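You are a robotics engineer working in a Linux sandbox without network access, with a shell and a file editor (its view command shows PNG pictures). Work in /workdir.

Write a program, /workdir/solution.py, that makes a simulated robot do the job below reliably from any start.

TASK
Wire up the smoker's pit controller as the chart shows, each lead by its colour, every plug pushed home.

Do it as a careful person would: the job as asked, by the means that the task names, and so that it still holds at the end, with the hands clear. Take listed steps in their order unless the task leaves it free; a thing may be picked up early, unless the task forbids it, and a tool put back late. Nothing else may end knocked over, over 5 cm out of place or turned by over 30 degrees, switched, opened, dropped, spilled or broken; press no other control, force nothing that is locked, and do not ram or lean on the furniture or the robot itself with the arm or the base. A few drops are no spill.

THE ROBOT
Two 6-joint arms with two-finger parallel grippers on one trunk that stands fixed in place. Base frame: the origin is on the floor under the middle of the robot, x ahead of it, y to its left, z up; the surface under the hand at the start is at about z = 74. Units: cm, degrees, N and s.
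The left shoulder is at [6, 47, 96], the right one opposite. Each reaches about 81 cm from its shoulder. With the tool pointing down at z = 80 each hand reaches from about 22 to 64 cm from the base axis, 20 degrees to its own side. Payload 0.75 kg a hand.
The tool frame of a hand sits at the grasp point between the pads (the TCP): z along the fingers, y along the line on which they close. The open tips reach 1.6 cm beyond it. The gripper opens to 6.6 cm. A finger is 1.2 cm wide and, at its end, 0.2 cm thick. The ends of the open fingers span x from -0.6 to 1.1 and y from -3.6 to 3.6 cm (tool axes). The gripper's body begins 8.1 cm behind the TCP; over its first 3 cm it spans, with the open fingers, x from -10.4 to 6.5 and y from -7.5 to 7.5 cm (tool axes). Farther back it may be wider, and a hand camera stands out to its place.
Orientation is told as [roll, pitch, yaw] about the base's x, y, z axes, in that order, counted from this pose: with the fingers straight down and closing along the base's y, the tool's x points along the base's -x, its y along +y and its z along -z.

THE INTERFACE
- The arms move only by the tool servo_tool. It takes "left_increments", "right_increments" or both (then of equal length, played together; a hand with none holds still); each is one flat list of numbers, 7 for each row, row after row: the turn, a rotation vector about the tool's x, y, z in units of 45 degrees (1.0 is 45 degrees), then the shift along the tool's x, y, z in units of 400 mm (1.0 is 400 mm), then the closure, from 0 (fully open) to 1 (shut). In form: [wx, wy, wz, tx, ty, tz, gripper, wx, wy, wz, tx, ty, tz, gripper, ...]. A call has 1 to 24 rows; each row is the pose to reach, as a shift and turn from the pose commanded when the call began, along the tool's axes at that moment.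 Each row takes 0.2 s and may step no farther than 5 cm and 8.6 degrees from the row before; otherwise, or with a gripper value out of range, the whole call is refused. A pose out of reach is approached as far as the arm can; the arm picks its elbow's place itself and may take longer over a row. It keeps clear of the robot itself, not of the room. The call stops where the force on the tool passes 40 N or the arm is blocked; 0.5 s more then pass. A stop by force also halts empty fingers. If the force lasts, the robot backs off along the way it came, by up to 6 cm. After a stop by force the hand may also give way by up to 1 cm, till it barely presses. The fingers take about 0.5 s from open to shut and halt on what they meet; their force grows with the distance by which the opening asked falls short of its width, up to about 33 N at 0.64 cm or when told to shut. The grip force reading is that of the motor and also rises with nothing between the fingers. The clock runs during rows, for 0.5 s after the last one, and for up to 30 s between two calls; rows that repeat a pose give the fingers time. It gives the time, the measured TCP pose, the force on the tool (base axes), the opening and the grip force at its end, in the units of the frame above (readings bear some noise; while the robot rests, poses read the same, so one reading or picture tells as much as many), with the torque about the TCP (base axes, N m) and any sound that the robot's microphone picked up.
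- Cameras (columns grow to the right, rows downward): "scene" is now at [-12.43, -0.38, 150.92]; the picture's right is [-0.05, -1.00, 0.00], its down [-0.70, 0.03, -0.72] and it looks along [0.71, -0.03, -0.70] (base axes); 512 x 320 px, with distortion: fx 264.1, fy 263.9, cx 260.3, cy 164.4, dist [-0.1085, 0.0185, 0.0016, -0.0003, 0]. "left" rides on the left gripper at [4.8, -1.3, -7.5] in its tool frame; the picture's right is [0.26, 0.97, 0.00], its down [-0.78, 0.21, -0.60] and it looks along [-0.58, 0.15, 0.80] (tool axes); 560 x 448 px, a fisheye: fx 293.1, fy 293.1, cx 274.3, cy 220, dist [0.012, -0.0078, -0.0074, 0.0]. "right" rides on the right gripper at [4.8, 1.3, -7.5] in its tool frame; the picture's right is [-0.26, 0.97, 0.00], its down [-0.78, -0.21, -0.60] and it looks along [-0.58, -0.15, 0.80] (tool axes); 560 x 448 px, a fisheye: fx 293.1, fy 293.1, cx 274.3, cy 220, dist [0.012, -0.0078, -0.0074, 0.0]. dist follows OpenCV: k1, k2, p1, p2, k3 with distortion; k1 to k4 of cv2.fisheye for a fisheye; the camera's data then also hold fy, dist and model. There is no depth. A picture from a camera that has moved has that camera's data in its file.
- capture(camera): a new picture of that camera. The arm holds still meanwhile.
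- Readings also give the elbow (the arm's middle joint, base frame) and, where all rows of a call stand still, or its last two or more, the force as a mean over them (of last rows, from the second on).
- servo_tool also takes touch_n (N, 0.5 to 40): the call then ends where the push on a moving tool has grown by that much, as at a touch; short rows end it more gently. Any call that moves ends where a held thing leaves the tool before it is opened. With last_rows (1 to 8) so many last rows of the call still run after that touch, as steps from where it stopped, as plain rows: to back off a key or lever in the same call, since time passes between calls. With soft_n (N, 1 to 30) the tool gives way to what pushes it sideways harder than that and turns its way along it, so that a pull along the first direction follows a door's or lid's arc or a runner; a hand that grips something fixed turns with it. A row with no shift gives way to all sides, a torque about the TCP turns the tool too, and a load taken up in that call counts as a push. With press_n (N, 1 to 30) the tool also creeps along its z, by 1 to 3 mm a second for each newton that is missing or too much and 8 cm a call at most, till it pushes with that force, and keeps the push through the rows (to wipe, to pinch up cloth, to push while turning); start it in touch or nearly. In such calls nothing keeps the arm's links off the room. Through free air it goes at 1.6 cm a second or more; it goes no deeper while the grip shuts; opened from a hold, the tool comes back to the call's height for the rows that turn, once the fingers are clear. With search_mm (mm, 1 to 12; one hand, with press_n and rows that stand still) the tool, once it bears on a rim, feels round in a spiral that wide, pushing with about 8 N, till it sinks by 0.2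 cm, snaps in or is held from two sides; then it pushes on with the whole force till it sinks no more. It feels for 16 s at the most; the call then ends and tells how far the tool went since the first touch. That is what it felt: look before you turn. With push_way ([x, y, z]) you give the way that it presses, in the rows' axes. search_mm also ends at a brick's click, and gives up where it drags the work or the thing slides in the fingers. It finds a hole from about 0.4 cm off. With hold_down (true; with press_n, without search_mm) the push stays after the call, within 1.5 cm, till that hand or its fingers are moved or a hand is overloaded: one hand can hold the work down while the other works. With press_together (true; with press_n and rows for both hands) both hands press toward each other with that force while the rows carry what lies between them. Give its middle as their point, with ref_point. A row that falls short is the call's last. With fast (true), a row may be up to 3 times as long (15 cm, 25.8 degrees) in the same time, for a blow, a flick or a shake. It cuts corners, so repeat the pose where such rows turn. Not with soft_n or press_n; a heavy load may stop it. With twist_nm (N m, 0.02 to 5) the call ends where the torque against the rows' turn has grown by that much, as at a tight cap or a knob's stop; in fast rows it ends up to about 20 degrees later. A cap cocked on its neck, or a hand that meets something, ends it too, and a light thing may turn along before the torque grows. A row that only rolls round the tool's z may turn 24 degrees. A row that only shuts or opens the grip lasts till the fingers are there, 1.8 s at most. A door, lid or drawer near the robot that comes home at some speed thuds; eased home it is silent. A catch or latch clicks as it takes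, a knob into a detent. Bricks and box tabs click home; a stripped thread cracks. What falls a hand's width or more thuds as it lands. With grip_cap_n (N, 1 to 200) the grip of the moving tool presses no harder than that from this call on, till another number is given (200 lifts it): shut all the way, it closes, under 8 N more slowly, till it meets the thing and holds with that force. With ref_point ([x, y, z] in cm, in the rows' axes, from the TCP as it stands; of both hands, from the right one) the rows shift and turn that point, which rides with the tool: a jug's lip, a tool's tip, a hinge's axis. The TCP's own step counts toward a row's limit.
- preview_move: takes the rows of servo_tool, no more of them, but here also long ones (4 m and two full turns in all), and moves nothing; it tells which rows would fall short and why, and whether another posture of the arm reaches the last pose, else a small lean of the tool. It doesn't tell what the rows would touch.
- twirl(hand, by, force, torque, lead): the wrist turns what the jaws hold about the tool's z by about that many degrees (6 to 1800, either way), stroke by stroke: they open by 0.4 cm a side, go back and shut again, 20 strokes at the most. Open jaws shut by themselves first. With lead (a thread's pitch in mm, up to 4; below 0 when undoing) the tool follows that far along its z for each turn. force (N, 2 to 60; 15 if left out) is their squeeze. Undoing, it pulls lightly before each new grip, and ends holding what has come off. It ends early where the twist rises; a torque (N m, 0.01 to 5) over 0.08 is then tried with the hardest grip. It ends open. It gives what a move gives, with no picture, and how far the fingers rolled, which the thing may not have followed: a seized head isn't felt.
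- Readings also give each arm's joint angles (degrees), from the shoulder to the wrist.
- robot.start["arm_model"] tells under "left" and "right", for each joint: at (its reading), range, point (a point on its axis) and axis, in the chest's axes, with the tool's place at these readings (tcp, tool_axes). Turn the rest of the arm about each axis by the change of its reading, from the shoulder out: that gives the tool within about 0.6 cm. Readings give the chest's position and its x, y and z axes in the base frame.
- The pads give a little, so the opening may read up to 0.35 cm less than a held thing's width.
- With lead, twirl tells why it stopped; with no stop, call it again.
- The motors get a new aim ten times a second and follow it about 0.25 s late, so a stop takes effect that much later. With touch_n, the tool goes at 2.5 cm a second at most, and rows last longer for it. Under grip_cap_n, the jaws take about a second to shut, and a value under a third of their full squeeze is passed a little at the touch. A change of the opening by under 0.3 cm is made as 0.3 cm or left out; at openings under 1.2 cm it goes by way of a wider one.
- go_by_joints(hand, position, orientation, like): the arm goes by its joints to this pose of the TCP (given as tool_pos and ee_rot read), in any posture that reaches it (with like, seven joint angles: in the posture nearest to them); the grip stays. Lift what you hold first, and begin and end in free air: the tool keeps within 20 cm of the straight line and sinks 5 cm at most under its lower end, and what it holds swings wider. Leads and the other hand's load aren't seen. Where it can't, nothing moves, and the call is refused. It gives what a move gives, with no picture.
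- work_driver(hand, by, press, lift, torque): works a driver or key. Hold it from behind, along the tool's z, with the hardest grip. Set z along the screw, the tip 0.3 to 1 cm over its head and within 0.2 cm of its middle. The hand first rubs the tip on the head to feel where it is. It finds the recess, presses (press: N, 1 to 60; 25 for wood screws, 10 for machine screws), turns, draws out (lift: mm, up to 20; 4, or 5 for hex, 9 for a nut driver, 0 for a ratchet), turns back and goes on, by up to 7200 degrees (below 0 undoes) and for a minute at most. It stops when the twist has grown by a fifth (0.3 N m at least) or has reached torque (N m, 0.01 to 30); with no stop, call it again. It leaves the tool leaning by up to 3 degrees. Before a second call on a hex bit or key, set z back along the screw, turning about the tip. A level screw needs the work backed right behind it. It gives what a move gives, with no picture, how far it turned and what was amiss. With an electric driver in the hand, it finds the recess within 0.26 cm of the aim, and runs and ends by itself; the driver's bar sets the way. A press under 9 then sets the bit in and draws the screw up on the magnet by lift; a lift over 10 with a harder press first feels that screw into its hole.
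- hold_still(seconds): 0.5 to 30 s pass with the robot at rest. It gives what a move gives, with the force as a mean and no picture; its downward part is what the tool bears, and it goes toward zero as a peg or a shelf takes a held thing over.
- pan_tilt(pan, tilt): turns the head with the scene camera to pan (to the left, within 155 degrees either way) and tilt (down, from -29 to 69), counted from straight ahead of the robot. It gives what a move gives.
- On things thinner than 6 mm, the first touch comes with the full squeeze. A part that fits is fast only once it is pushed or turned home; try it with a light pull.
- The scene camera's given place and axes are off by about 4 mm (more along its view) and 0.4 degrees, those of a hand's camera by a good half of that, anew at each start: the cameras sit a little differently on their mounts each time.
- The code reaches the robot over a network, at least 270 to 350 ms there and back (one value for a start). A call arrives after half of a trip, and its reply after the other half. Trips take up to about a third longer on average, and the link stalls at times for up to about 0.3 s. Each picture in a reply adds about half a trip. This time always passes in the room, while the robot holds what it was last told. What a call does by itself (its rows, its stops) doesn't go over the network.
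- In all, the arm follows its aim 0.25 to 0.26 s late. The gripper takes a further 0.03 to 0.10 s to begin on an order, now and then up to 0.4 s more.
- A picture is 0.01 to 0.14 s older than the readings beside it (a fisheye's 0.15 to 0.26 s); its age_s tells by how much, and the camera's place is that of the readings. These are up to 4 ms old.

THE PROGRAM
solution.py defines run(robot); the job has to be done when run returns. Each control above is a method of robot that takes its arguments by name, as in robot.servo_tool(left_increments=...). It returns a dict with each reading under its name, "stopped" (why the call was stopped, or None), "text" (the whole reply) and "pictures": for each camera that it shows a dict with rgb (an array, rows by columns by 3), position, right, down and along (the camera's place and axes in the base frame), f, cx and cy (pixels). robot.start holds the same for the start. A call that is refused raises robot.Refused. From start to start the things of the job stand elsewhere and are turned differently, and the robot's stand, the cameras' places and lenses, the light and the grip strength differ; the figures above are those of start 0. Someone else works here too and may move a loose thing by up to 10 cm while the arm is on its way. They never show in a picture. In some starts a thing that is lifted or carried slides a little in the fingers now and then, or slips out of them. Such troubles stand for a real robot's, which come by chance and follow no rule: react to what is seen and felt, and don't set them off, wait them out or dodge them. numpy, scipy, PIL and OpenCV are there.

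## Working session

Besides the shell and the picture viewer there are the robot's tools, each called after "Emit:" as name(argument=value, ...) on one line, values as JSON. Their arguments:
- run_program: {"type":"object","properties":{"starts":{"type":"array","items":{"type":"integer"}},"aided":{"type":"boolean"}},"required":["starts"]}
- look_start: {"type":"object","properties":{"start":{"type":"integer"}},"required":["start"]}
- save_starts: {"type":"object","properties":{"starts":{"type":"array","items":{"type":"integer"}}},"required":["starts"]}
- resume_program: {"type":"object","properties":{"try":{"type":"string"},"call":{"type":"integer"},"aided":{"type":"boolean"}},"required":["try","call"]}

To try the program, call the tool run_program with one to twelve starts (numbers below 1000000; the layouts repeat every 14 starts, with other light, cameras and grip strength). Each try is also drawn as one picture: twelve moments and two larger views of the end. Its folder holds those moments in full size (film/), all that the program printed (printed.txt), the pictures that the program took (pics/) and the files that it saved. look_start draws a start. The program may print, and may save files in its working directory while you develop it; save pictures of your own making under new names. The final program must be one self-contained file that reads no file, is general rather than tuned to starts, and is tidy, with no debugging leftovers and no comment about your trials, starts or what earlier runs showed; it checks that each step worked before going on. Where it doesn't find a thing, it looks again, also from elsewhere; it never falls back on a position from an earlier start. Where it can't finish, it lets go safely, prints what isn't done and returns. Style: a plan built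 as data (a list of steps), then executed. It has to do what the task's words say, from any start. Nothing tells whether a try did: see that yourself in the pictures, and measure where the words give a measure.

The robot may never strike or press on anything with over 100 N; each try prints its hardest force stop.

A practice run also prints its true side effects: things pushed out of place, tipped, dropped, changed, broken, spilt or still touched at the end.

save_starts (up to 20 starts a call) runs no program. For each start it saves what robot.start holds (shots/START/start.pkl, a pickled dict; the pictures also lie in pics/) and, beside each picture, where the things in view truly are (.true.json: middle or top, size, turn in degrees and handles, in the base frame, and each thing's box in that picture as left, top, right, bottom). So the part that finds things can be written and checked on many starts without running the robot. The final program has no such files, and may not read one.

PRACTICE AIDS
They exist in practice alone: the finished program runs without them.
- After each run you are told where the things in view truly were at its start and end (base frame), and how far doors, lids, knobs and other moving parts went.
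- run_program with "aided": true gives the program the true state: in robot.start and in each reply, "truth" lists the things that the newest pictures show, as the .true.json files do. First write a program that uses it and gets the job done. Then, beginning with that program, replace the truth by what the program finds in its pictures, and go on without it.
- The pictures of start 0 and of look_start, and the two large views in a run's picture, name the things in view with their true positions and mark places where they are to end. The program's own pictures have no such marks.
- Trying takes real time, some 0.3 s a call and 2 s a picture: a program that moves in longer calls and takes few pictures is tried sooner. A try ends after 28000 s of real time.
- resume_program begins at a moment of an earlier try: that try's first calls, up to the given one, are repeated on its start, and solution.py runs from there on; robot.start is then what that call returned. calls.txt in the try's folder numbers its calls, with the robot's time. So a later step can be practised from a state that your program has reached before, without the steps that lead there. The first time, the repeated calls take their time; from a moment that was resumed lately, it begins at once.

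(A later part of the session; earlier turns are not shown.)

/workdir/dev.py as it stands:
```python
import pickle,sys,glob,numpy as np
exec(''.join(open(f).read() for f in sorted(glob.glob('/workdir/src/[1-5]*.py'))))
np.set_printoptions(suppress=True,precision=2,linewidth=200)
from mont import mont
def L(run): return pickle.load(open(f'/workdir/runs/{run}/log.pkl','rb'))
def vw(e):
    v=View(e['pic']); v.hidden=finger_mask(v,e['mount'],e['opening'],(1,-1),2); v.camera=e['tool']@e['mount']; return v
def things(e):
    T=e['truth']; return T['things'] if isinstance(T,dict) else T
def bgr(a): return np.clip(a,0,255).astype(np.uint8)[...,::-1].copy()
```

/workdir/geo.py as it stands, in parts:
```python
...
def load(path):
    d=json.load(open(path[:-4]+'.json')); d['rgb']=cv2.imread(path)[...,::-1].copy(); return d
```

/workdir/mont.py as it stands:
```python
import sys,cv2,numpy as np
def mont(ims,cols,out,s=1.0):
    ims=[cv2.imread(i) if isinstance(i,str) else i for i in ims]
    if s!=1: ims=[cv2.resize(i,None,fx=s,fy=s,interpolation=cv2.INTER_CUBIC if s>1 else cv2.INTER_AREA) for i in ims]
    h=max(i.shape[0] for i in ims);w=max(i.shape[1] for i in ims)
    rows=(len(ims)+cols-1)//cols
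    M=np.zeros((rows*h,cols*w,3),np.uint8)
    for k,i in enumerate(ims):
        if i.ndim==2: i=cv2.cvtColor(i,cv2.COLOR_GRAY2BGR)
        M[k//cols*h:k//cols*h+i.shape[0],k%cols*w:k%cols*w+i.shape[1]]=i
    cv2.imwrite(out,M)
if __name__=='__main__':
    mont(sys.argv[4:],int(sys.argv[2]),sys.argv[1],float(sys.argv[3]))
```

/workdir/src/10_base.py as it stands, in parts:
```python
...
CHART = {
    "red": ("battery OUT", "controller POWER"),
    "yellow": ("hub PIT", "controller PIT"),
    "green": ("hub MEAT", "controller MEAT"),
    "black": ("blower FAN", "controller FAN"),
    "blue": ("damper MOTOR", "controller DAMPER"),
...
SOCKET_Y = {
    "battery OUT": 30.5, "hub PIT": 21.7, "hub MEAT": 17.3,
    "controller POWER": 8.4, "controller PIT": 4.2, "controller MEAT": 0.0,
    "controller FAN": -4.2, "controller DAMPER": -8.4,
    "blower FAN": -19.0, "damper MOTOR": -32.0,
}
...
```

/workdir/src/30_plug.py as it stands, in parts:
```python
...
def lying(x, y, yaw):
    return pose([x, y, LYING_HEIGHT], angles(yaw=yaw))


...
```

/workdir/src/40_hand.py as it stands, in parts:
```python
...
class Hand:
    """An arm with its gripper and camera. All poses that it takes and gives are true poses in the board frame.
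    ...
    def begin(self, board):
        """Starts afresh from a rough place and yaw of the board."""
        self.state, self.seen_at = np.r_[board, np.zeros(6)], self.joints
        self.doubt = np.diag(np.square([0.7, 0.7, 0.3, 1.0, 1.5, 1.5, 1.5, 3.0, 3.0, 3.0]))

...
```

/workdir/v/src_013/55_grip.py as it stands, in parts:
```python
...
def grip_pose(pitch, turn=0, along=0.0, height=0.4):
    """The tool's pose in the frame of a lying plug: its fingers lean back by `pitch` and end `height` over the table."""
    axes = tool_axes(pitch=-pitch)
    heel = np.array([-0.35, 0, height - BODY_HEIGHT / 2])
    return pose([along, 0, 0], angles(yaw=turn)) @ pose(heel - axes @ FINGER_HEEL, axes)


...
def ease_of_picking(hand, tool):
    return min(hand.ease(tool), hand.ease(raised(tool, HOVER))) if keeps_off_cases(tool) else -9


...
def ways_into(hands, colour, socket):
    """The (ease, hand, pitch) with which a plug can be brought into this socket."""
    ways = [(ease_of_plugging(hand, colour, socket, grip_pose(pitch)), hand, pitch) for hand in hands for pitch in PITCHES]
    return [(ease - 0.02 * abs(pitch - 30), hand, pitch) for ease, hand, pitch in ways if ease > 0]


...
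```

View /workdir/start0/pics/000_scene.png

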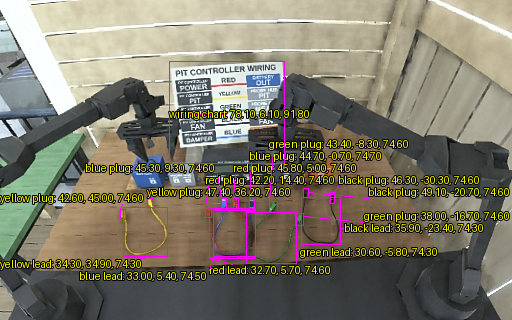

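```bash
cd /workdir; ls runs | tail -20; ls runs/013_start28; cat sm.py tr.sh; cat sv.py mv.py
```

```text
011_start2
011_start7
012_start1
012_start2
012_start3
012_start4
012_start5
012_start6
013_start28
013_start29
013_start30
013_start31
013_start32
013_start33
013_start34
013_start35
013_start36
013_start37
013_start38
013_start41
calls.pkl
calls.txt
dbg.txt
film
film.png
log.pkl
pics
printed.txt
solution.py
"""sm.py RUNPREFIX : one line per plug_in that handled something"""
import sys,re,glob
for d in sorted(glob.glob('runs/%s*'%sys.argv[1]),key=lambda s:int(s.split('start')[1])):
    out=[];cur=None
    for l in open(d+'/dbg.txt'):
        m=re.match(r'#(\d+) t=(\d+) (\w+)\((.*)',l)
        if m:
            k=m[3]
            if k=='plug_in':
                c,s=m[4].rstrip(')\n').split(', ');cur=[c[:3]+('C' if 'contr' in s else 'D')+'#'+m[1]+':'];out.append(cur)
            elif k=='check_wiring': out.append(['||',''])
            elif cur is not None and k in('locate','hover','pick','lay_down','insert','take_hold'): cur.append({'locate':'l','hover':'h','pick':'p','lay_down':'d','insert':'i','take_hold':'T'}[k])
        elif cur is not None:
            if '-> push_home' in l: cur.append('+' if 'True' in l else '-')
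            if 'heard' in l and 'pop' in l: cur.append('(POP)')
            if 'heard' in l and 'thud' in l: cur.append('(thud)')
            if '!!' in l and 'plug_in' not in l and 'watch' not in l: cur.append('!')
    print(d.split('start')[1],' '.join(''.join(c) for c in out if len(c)>1))
#!/bin/bash
# tr.sh RUN from to : top-level trace
grep -E "^#|!!|heard|->  ?(locate|hover|gap_at|push_home|way_to)|fingers 0.0|STOP" runs/$1/dbg.txt | grep -v -E "survey\(|let_go\(|withdraw|draw_free|push_home\(" | awk -v a=$2 -v b=$3 '{ if (match($0,/#[0-9]+/)) n=substr($0,RSTART+1,RLENGTH-1)+0; if (n>=a && n<=b) print }' | sed -E 's/controller //; s/ +/ /g; s/F \[.*q /q /; s/\[0\. 0\. /[/g; s/\[ ?-?0\. -?0\. /[/g; s/ -3\.85//g' | cut -c1-${W:-130}
"""sv.py RUN cols scale n... : montage of the survey looks nearest after the given calls, as top views"""
from dev import *
import re
l=L(sys.argv[1]);txt=open(f'runs/{sys.argv[1]}/dbg.txt').read()
S=[int(x) for x in re.findall(r'#(\d+) t=\d+ survey',txt)]
es=[next(e for e in l if e['n']>s) for s in S]
ims=[]
for a in sys.argv[4:]:
    if '-' in a: lo,hi=map(int,a.split('-'));sel=[e for e in es if lo<=e['n']<=hi]
    else: sel=[next(e for e in es if e['n']>=int(a))]
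    for e in sel:
        v=vw(e);y=v.camera[1,3]
        im,sh=top_view(v,e['pic']['rgb'],np.arange(5,-36,-0.1),y+np.arange(30,-30,-0.1),TABLE+1)
        im=bgr(im).copy();cv2.putText(im,'%d y=%d'%(e['n'],y),(5,400),0,.9,(255,0,255),2);ims.append(im)
mont(ims,int(sys.argv[2]),'v/m.png',float(sys.argv[3]))
"""mv.py cols scale RUNSUFFIX:n ... : looks of several runs (first look after call n), upright"""
from dev import *
import os
ims=[];cache={}
for a in sys.argv[3:]:
    r,n=a.split(':');r=os.environ.get('R','013')+'_start'+r
    l=cache.setdefault(r,None) or L(r);cache[r]=l
    e=next(e for e in l if e['n']>=int(n))
    im=bgr(e['pic']['rgb'])[::-1,::-1].copy()
    if os.environ.get('FIT'):
        v=vw(e)
        for c,P,_ in e.get('fits',[])[:1]:
            seen=inverse(v.camera)@P
            for u in v.pixels(carry(seen,plug_outline(v,c,seen)[:,:3])): cv2.circle(im,(int(round(559-u[0])),int(round(447-u[1]))),0,(255,0,255),-1)
    x0,x1,y0,y1=map(int,os.environ.get('CROP','0,560,0,448').split(','));im=im[y0:y1,x0:x1].copy()
    cv2.putText(im,a.split(':')[0]+':%d'%e['n'],(5,18),0,.6,(255,0,255),2);ims.append(im)
mont(ims,int(sys.argv[1]),'v/m.png',float(sys.argv[2]))
```

View /workdir/runs/013_start29/film.png

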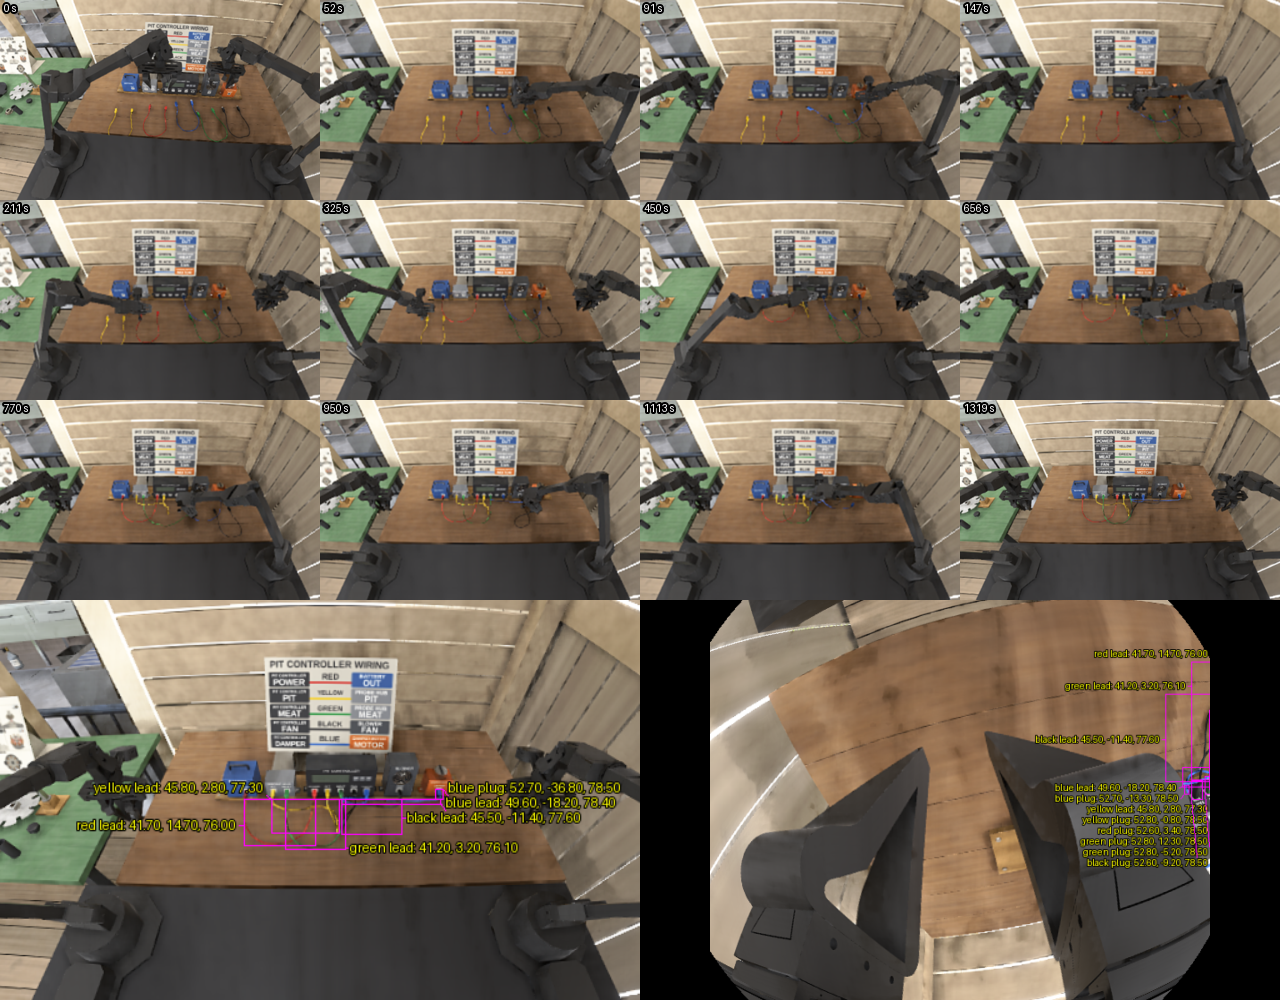

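```bash
cd /workdir && python3 sm.py 013; cat dev.py t7.py; cat runs/013_start28/printed.txt | head -20
```

```text
28 bluD#33:lhpi-!dlhpi+ bluC#120:lhpi-!T+ redD#174:lhpdhhpdhpi+ redC#260:lhpi+ yelD#298:lhpi+ yelC#332:lhpi+ greD#365:lhhpi+ greC#405:lhpi+ blaD#442:lhpi+ blaC#477:lhpi+ || bluD#510:l!
29 bluD#33:lhpi+ bluC#67:lhpi+ redD#100:lhpi+ redC#134:lhpi+ yelD#167:lhpi+ yelC#200:lhpi-----+ greD#316:lhpdhhpdhpi+ greC#389:lhpi+ blaD#424:lhpi!dlhpi+ blaC#488:lhpi(POP)----+ || bluD#595:lhpi+
30 bluD#33:lhpi+ bluC#67:lhpi+ redD#104:lhpi+ redC#146:lhpi+ yelD#179:lhpi+ yelC#214:lhpi+ greD#247:lhlhpdhpi+ greC#305:lhpi+ blaD#340:lhpi+ blaC#373:lhpi(POP)---+ || bluD#464:lhhpdhpi+
31 bluD#33:lhpi+ bluC#71:lhpi+ redD#108:lhpi+ redC#144:lhpi+ yelD#176:lhhhlhp!lhpdhpi+ yelC#252:lhpi+ greD#285:lhlhlhpdhhpi+ greC#363:lhpi+ blaD#398:lhpi!dlhpi+ blaC#465:lhpi+ ||
32 bluD#33:lhpi+ bluC#70:lhpi-!T+ redD#127:lhpi+ redC#165:lhpi+ yelD#198:lhlhlhlhlhpi+ yelC#308:lhpi+ greD#354:lhpdhhhhpdhhp!lhp!lhlhpd greC#495:lhplhpdhp!lhp!lhp!lhlhlhlhlh blaD#734:lhpi!dlhpi+ blaC#797:lhpi+ || greC#838:lhpi!dlhpi+ greD#921:lhplhpdhpi+
33 bluD#33:lhpi+ bluC#69:lhp!lhp!lhpdhpi+ redD#154:lhpi+ redC#192:lhpi+ yelD#225:lhlhlhlhlhlhlhlhlhlh yelC#285:lhpi+ greD#320:lhlhp(POP)i+ greC#370:lhpi-!T+ blaD#428:lhpi+ blaC#467:lhl! || bluD#489:lhpdhp!lhpdhplhpdhplhp!lhpdhlhp blaC#651:lhhhhhhhhhh yelD#702:lhpi+ bluD#737:lhplhpdhplhpdhlhplhpd(POP)hlhplhpd blaD#877:lhpi+ blaC#919:lhhhpi!dlhpi+ bluD#1005:lhplhpdhhplhpdhlhplhpdhplhpd
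34 bluD#33:lhhpi+ bluC#73:lhpi+ redD#116:lhpi+ redC#150:lhpi+ yelD#183:lhpi+ yelC#217:lhpi+ greD#251:lhlhlhp!lhp!lhpdhpi+ greC#384:lhpi+ blaD#419:lhlhpi!dlhpi+ blaC#487:lhpi(POP)-+ || bluD#540:l!
35 bluD#33:lhpi+ bluC#71:lhpi+ redD#107:lhpi+ redC#143:lhpi+ yelD#177:lhpi+ yelC#211:lhpi+ greD#245:lhpdhhpdhp!lhpdhp!lhp!lhp!lhlh greC#441:lhp!lhpd!(POP)lhpdhlhplhpdhplhpdhpi+ blaD#626:lhpi+ blaC#662:lhpi+ || bluD#695:lhpi+ greD#758:lhp!lhpdhpi+
36 bluD#33:lhpi+ bluC#70:lhpi+ redD#107:lhpi+ redC#159:lhpi+ yelD#193:lhpi+ yelC#226:lhp!lhpdhlhhhplhpdhlhh greD#325:lhpdhpi+ greC#377:lhpi+ blaD#412:lhpi+ blaC#445:lhpi(POP)---+ || bluD#533:l! yelC#565:lhhlhpi!dlhpi+ bluD#653:l!
37 bluD#33:lhpi+ bluC#70:lhpi+ redD#107:lhpi+ redC#144:lhpi+ yelD#177:lhlhlhlhlhlhlhpi+ yelC#235:lhpi+ greD#277:lhpdhpi+ greC#329:lhhhhhhhhhh blaD#370:lhpi+ blaC#406:lhpi+ || greC#447:lhpi(POP)-----(POP)--!d(POP)lhpi+ bluD#637:lhp!lhpdhpi+ blaD#712:lhpi+ bluC#751:lhlhpi+
38 bluD#33:lhpi+ bluC#67:lhpi+ redD#105:lhpi+ redC#141:lhpi+ yelD#174:lhpi+ yelC#208:lhpi+ greD#244:lhpdhhpdhpi+ greC#318:lhpi+ blaD#353:lhpi+ blaC#388:lhpi+ ||
41 bluD#33:lhpi+ bluC#73:lhpi+ redD#108:lhpi+ redC#144:lhpi+ yelD#179:lhpi+ yelC#213:lhhpi+ greD#250:lhpdhp!lhpdhplhpdhplhpdhplhpdhp greC#426:l! blaD#433:lhhpi+ blaC#482:lhpi+ || greC#535:lhpi+ greD#575:lhhp!lhp!lhlhlhp!lhlhlhlh greC#672:T-(POP)i!dlhplhhpdhlhp!lhpdhlhplhpdh greD#827:lhlhpi+ greC#883:lhhhhpi!dlhpi+
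import pickle,sys,glob,numpy as np
exec(''.join(open(f).read() for f in sorted(glob.glob('/workdir/src/[1-5]*.py'))))
np.set_printoptions(suppress=True,precision=2,linewidth=200)
from mont import mont
def L(run): return pickle.load(open(f'/workdir/runs/{run}/log.pkl','rb'))
def vw(e):
    v=View(e['pic']); v.hidden=finger_mask(v,e['mount'],e['opening'],(1,-1),2); v.camera=e['tool']@e['mount']; return v
def things(e):
    T=e['truth']; return T['things'] if isinstance(T,dict) else T
def bgr(a): return np.clip(a,0,255).astype(np.uint8)[...,::-1].copy()
"""measure_plug on the hover view + the pick view of logged runs, against the truth"""
from dev import *
import re,time
from multiprocessing import Pool
def job(run):
    out=[]
    l=L(run);txt=open(f'runs/{run}/dbg.txt').read()
    for m in re.finditer(r'#(\d+) t=\d+ pick\(\w+, (\w+), \[([^\]]*)\]',txt):
        n,c=int(m[1]),m[2];p=np.array(m[3].split(),float)
        i=[k for k,e in enumerate(l) if e['n']==n]
        if not i or c not in sys.argv[1]: continue
        es=l[i[0]:i[0]+2];vs=[vw(e) for e in es]
        F=find_plugs(vs[0],c,0.7)
        if not F: continue
        rough=min((q for _,q in F),key=lambda q:np.linalg.norm(q[:3,3]-p))
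        t0=time.time();P,sh=measure_plug(vs,c,rough);dt=time.time()-t0
        B=Hand.board_of(es[0]['state']);T=[t for t in things(es[0]) if t['name']==c+' plug']
        if not T: continue
        t=min(T,key=lambda t:np.linalg.norm(np.array(t['centre'])-carry(B,P[:3,3])))
        if sh<0.85 or abs(t['tilt']-90)>4:
            out.append('%s %d %s share %.2f  z %.2f/%.2f yaw %.0f/%.0f tilt %.0f/%.0f roll %.0f moved %.2f  %.1fs'%(run[-2:],n,c,sh,P[2,3]-TABLE,t['centre'][2]-74,heading(P),wrapped(t['yaw']+90),tilt(P),t['tilt']-90,roll_of(P),np.linalg.norm(P[:2,3]-p[:2]),dt))
    return out
with Pool(2) as P:
    for o in P.map(job,['013_start%s'%s for s in sys.argv[2:]]): print('\n'.join(o))
the blue plug has turned in the fingers; trying again
the fingers do not hold the blue plug alone; trying again
no loose blue plug is to be seen
Not done: no blue plug is home in damper MOTOR
```

```bash
cd /workdir && cat > an15.py <<'EOF'
from dev import *
class R: pass
r=R();r.start=pickle.load(open('shots/0/start.pkl','rb'))
H={n:Hand(r,n) for n in('left','right')}
for bx,by in((54,5),(54,-5.2),(49,-5.2)):
    for h in H.values(): h.begin([bx,by,78.5,0])
    ways=ways_into(H.values(),'green','hub MEAT')
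    print('board',bx,by,[(round(w[0],2),w[1].name[0],w[2]) for w in ways])
    for s in SOCKET_Y:
        c=[k for k,v in CHART.items() if s in v][0]
        print('   ',s,' '.join('%s%d:%.1f'%(w[1].name[0],w[2],w[0]) for w in ways_into(H.values(),c,s)))
    for yaw in (0,30,50):
        print(' yaw',yaw,' y=',list(range(-9,19,3)))
        for x in (-10,-14,-18,-22):
            row=[]
            for y in range(-9,19,3):
                P=lying(x,y-by,yaw)
                l=max(ease_of_picking(w[1],P@grip_pose(w[2])) for w in ways)
                rr=max(ease_of_picking(H['right'],P@grip_pose(p)) for p in (22,30))
                row.append('%4.1f/%4.1f'%(max(l,-1),max(rr,-1)))
            print('  x',x,' '.join(row))
EOF
python3 an15.py
```

```text
board 54 5 [(0.68, 'l', 14), (0.76, 'l', 18), (0.84, 'l', 22), (0.92, 'l', 26), (1.0, 'l', 30), (0.92, 'l', 34), (0.84, 'l', 38), (0.76, 'l', 42)]
    battery OUT l18:0.8 l22:0.8 l26:0.7 l30:0.5 l34:0.3 l38:0.3
    hub PIT l14:0.7 l18:0.8 l22:0.8 l26:0.9 l30:1.0 l34:0.9 l38:0.8 l42:0.8
    hub MEAT l14:0.7 l18:0.8 l22:0.8 l26:0.9 l30:1.0 l34:0.9 l38:0.8 l42:0.8
    controller POWER l18:0.8 l22:0.8 l26:0.9 l30:1.0 l34:0.9 l38:0.8 l42:0.8
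    controller PIT l18:0.8 l22:0.8 l26:0.9 l30:1.0 l34:0.9 l38:0.8 l42:0.8
    controller MEAT l18:0.1 l22:0.5 l26:0.9 l30:1.0 l34:0.9 l38:0.8 l42:0.8
    controller FAN l30:0.2 l34:0.4 l38:0.5 l42:0.7 r34:-0.1 r38:0.1 r42:0.2
    controller DAMPER r22:0.1 r26:0.5 r30:0.9 r34:0.9 r38:0.8 r42:0.8
    blower FAN r18:0.8 r22:0.8 r26:0.9 r30:1.0 r34:0.9 r38:0.8 r42:0.8
    damper MOTOR r14:0.7 r18:0.8 r22:0.8 r26:0.9 r30:1.0 r34:0.9 r38:0.8 r42:0.7
 yaw 0  y= [-9, -6, -3, 0, 3, 6, 9, 12, 15, 18]
  x -10 -0.6/ 1.0  0.3/ 1.0  1.0/ 1.0  1.0/ 1.0  1.0/ 0.7  1.0/-0.2  1.0/-1.0  1.0/-1.0  1.0/-1.0  1.0/-1.0
  x -14 -0.1/ 1.0  0.8/ 1.0  1.0/ 1.0  1.0/ 1.0  1.0/ 1.0  1.0/ 0.4  1.0/-0.5  1.0/-1.0  1.0/-1.0  1.0/-1.0
  x -18  0.3/ 1.0  1.0/ 1.0  1.0/ 1.0  1.0/ 1.0  1.0/ 1.0  1.0/ 0.9  1.0/-0.1  1.0/-1.0  1.0/-1.0  1.0/-1.0
  x -22  0.6/ 1.0  1.0/ 1.0  1.0/ 1.0  1.0/ 1.0  1.0/ 1.0  1.0/ 1.0  1.0/ 0.3  1.0/-0.6  1.0/-1.0  1.0/-1.0
 yaw 30  y= [-9, -6, -3, 0, 3, 6, 9, 12, 15, 18]
  x -10 -1.0/ 1.0 -1.0/ 1.0 -1.0/ 1.0 -0.2/ 1.0  0.7/ 1.0  1.0/ 1.0  1.0/ 0.2  1.0/-0.6  1.0/-1.0  1.0/-1.0
  x -14 -1.0/ 1.0 -1.0/ 1.0 -0.4/ 1.0  0.5/ 1.0  1.0/ 1.0  1.0/ 1.0  1.0/ 0.9  1.0/-0.0  1.0/-0.9  1.0/-1.0
  x -18 -1.0/ 1.0 -0.7/ 1.0  0.2/ 1.0  1.0/ 1.0  1.0/ 1.0  1.0/ 1.0  1.0/ 1.0  1.0/ 0.5  1.0/-0.5  1.0/-1.0
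  x -22 -1.0/ 1.0 -0.2/ 1.0  0.8/ 1.0  1.0/ 1.0  1.0/ 1.0  1.0/ 1.0  1.0/ 1.0  1.0/ 0.9  1.0/-0.0  1.0/-1.0
 yaw 50  y= [-9, -6, -3, 0, 3, 6, 9, 12, 15, 18]
  x -10 -1.0/ 1.0 -1.0/ 1.0 -1.0/ 1.0 -0.8/ 1.0 -0.0/ 1.0  0.8/ 1.0  1.0/ 0.6  1.0/-0.2  1.0/-1.0  1.0/-1.0
  x -14 -1.0/ 1.0 -1.0/ 1.0 -1.0/ 1.0 -0.1/ 1.0  0.7/ 1.0  1.0/ 1.0  1.0/ 1.0  1.0/ 0.4  1.0/-0.4  1.0/-1.0
  x -18 -1.0/ 1.0 -1.0/ 1.0 -0.3/ 1.0  0.6/ 1.0  1.0/ 1.0  1.0/ 1.0  1.0/ 1.0  1.0/ 1.0  1.0/ 0.1  1.0/-0.8
  x -22 -1.0/ 0.8 -0.7/ 1.0  0.2/ 1.0  1.0/ 1.0  1.0/ 1.0  1.0/ 1.0  1.0/ 1.0  1.0/ 1.0  1.0/ 0.6  1.0/-0.3
board 54 -5.2 [(0.68, 'l', 14), (0.76, 'l', 18), (0.84, 'l', 22), (0.92, 'l', 26), (1.0, 'l', 30), (0.92, 'l', 34), (0.84, 'l', 38), (0.76, 'l', 42)]
    battery OUT l18:0.8 l22:0.8 l26:0.9 l30:1.0 l34:0.9 l38:0.8 l42:0.8
    hub PIT l14:0.7 l18:0.8 l22:0.8 l26:0.9 l30:1.0 l34:0.9 l38:0.8 l42:0.8
    hub MEAT l14:0.7 l18:0.8 l22:0.8 l26:0.9 l30:1.0 l34:0.9 l38:0.8 l42:0.8
    controller POWER l22:0.0 l26:0.4 l30:0.8 l34:0.9 l38:0.8 l42:0.8
    controller PIT l38:0.1 l42:0.2 r30:0.2 r34:0.4 r38:0.6 r42:0.7
    controller MEAT r18:0.1 r22:0.5 r26:0.9 r30:1.0 r34:0.9 r38:0.8 r42:0.8
    controller FAN r18:0.8 r22:0.8 r26:0.9 r30:1.0 r34:0.9 r38:0.8 r42:0.8
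    controller DAMPER r18:0.8 r22:0.8 r26:0.9 r30:1.0 r34:0.9 r38:0.8 r42:0.8
    blower FAN r18:0.8 r22:0.8 r26:0.9 r30:1.0 r34:0.9 r38:0.8 r42:0.8
    damper MOTOR r14:0.7 r18:0.8 r22:0.8 r26:0.6 r30:0.3 r34:0.2 r38:0.0
 yaw 0  y= [-9, -6, -3, 0, 3, 6, 9, 12, 15, 18]
  x -10 -0.6/ 1.0  0.3/ 1.0  1.0/ 1.0  1.0/ 1.0  1.0/ 0.7  1.0/-0.2  1.0/-1.0  1.0/-1.0  1.0/-1.0  1.0/-1.0
  x -14 -0.1/ 1.0  0.8/ 1.0  1.0/ 1.0  1.0/ 1.0  1.0/ 1.0  1.0/ 0.4  1.0/-0.5  1.0/-1.0  1.0/-1.0  1.0/-1.0
  x -18  0.3/ 1.0  1.0/ 1.0  1.0/ 1.0  1.0/ 1.0  1.0/ 1.0  1.0/ 0.9  1.0/-0.1  1.0/-1.0  1.0/-1.0  1.0/-1.0
  x -22  0.6/ 1.0  1.0/ 1.0  1.0/ 1.0  1.0/ 1.0  1.0/ 1.0  1.0/ 1.0  1.0/ 0.3  1.0/-0.6  1.0/-1.0  1.0/-1.0
 yaw 30  y= [-9, -6, -3, 0, 3, 6, 9, 12, 15, 18]
  x -10 -1.0/ 1.0 -1.0/ 1.0 -1.0/ 1.0 -0.2/ 1.0  0.7/ 1.0  1.0/ 1.0  1.0/ 0.2  1.0/-0.6  1.0/-1.0  1.0/-1.0
  x -14 -1.0/ 1.0 -1.0/ 1.0 -0.4/ 1.0  0.5/ 1.0  1.0/ 1.0  1.0/ 1.0  1.0/ 0.9  1.0/-0.0  1.0/-0.9  1.0/-1.0
  x -18 -1.0/ 1.0 -0.7/ 1.0  0.2/ 1.0  1.0/ 1.0  1.0/ 1.0  1.0/ 1.0  1.0/ 1.0  1.0/ 0.5  1.0/-0.5  1.0/-1.0
  x -22 -1.0/ 1.0 -0.2/ 1.0  0.8/ 1.0  1.0/ 1.0  1.0/ 1.0  1.0/ 1.0  1.0/ 1.0  1.0/ 0.9  1.0/-0.0  1.0/-1.0
 yaw 50  y= [-9, -6, -3, 0, 3, 6, 9, 12, 15, 18]
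  x -10 -1.0/ 1.0 -1.0/ 1.0 -1.0/ 1.0 -0.8/ 1.0 -0.0/ 1.0  0.8/ 1.0  1.0/ 0.6  1.0/-0.2  1.0/-1.0  1.0/-1.0
  x -14 -1.0/ 1.0 -1.0/ 1.0 -1.0/ 1.0 -0.1/ 1.0  0.7/ 1.0  1.0/ 1.0  1.0/ 1.0  1.0/ 0.4  1.0/-0.4  1.0/-1.0
  x -18 -1.0/ 1.0 -1.0/ 1.0 -0.3/ 1.0  0.6/ 1.0  1.0/ 1.0  1.0/ 1.0  1.0/ 1.0  1.0/ 1.0  1.0/ 0.1  1.0/-0.8
  x -22 -1.0/ 0.8 -0.7/ 1.0  0.2/ 1.0  1.0/ 1.0  1.0/ 1.0  1.0/ 1.0  1.0/ 1.0  1.0/ 1.0  1.0/ 0.6  1.0/-0.3
board 49 -5.2 [(0.68, 'l', 14), (0.76, 'l', 18), (0.84, 'l', 22), (0.92, 'l', 26), (1.0, 'l', 30), (0.92, 'l', 34), (0.84, 'l', 38), (0.76, 'l', 42)]
    battery OUT l18:0.8 l22:0.8 l26:0.9 l30:1.0 l34:0.9 l38:0.8 l42:0.8
    hub PIT l14:0.7 l18:0.8 l22:0.8 l26:0.9 l30:1.0 l34:0.9 l38:0.8 l42:0.8
    hub MEAT l14:0.7 l18:0.8 l22:0.8 l26:0.9 l30:1.0 l34:0.9 l38:0.8 l42:0.8
    controller POWER l18:0.7 l22:0.8 l26:0.9 l30:1.0 l34:0.9 l38:0.8 l42:0.8 r30:0.0 r34:0.2 r38:0.3 r42:0.4
    controller PIT l22:-0.0 l26:0.3 l30:0.7 l34:0.8 l38:0.8 l42:0.8 r18:0.1 r22:0.5 r26:0.9 r30:1.0 r34:0.9 r38:0.8 r42:0.8
    controller MEAT l42:-0.2 r18:0.8 r22:0.8 r26:0.9 r30:1.0 r34:0.9 r38:0.8 r42:0.8
    controller FAN r18:0.8 r22:0.8 r26:0.9 r30:1.0 r34:0.9 r38:0.8 r42:0.8
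    controller DAMPER r18:0.8 r22:0.8 r26:0.9 r30:1.0 r34:0.9 r38:0.8 r42:0.8
    blower FAN r18:0.8 r22:0.8 r26:0.9 r30:1.0 r34:0.9 r38:0.8 r42:0.8
    damper MOTOR r14:0.7 r18:0.8 r22:0.6 r26:0.3 r30:0.3 r34:0.2
 yaw 0  y= [-9, -6, -3, 0, 3, 6, 9, 12, 15, 18]
  x -10 -0.0/ 1.0  0.9/ 1.0  1.0/ 1.0  1.0/ 1.0  1.0/ 1.0  1.0/ 0.5  1.0/-0.4  1.0/-1.0  1.0/-1.0  1.0/-1.0
  x -14  0.4/ 1.0  1.0/ 1.0  1.0/ 1.0  1.0/ 1.0  1.0/ 1.0  1.0/ 1.0  1.0/ 0.1  1.0/-0.9  1.0/-1.0  1.0/-1.0
  x -18  0.7/ 1.0  1.0/ 1.0  1.0/ 1.0  1.0/ 1.0  1.0/ 1.0  1.0/ 1.0  1.0/ 0.4  1.0/-0.5  1.0/-1.0  1.0/-1.0
  x -22  0.9/ 1.0  1.0/ 1.0  1.0/ 1.0  1.0/ 1.0  1.0/ 1.0  1.0/ 1.0  1.0/ 0.7  1.0/-0.3  1.0/-1.0  1.0/-1.0
 yaw 30  y= [-9, -6, -3, 0, 3, 6, 9, 12, 15, 18]
  x -10 -1.0/ 1.0 -1.0/ 1.0 -0.3/ 1.0  0.6/ 1.0  1.0/ 1.0  1.0/ 1.0  1.0/ 1.0  1.0/ 0.1  1.0/-0.8  1.0/-1.0
  x -14 -1.0/ 1.0 -0.6/ 1.0  0.4/ 1.0  1.0/ 1.0  1.0/ 1.0  1.0/ 1.0  1.0/ 1.0  1.0/ 0.6  1.0/-0.3  1.0/-1.0
  x -18 -1.0/ 1.0 -0.0/ 1.0  0.9/ 1.0  1.0/ 1.0  1.0/ 1.0  1.0/ 1.0  1.0/ 1.0  1.0/ 1.0  1.0/ 0.1  1.0/-0.9
  x -22 -0.6/ 1.0  0.4/ 1.0  1.0/ 1.0  1.0/ 1.0  1.0/ 1.0  1.0/ 1.0  1.0/ 1.0  1.0/ 1.0  1.0/ 0.4  1.0/-0.6
 yaw 50  y= [-9, -6, -3, 0, 3, 6, 9, 12, 15, 18]
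  x -10 -1.0/ 1.0 -1.0/ 1.0 -0.8/ 1.0  0.1/ 1.0  0.9/ 1.0  1.0/ 1.0  1.0/ 1.0  1.0/ 0.6  1.0/-0.3  1.0/-1.0
  x -14 -1.0/ 1.0 -1.0/ 1.0 -0.2/ 1.0  0.7/ 1.0  1.0/ 1.0  1.0/ 1.0  1.0/ 1.0  1.0/ 1.0  1.0/ 0.3  1.0/-0.7
  x -18 -1.0/ 0.8 -0.6/ 1.0  0.4/ 1.0  1.0/ 1.0  1.0/ 1.0  1.0/ 1.0  1.0/ 1.0  1.0/ 1.0  1.0/ 0.7  1.0/-0.2
  x -22 -1.0/ 0.6 -0.1/ 1.0  0.8/ 1.0  1.0/ 1.0  1.0/ 1.0  1.0/ 1.0  1.0/ 1.0  1.0/ 1.0  1.0/ 1.0  1.0/ 0.1
```

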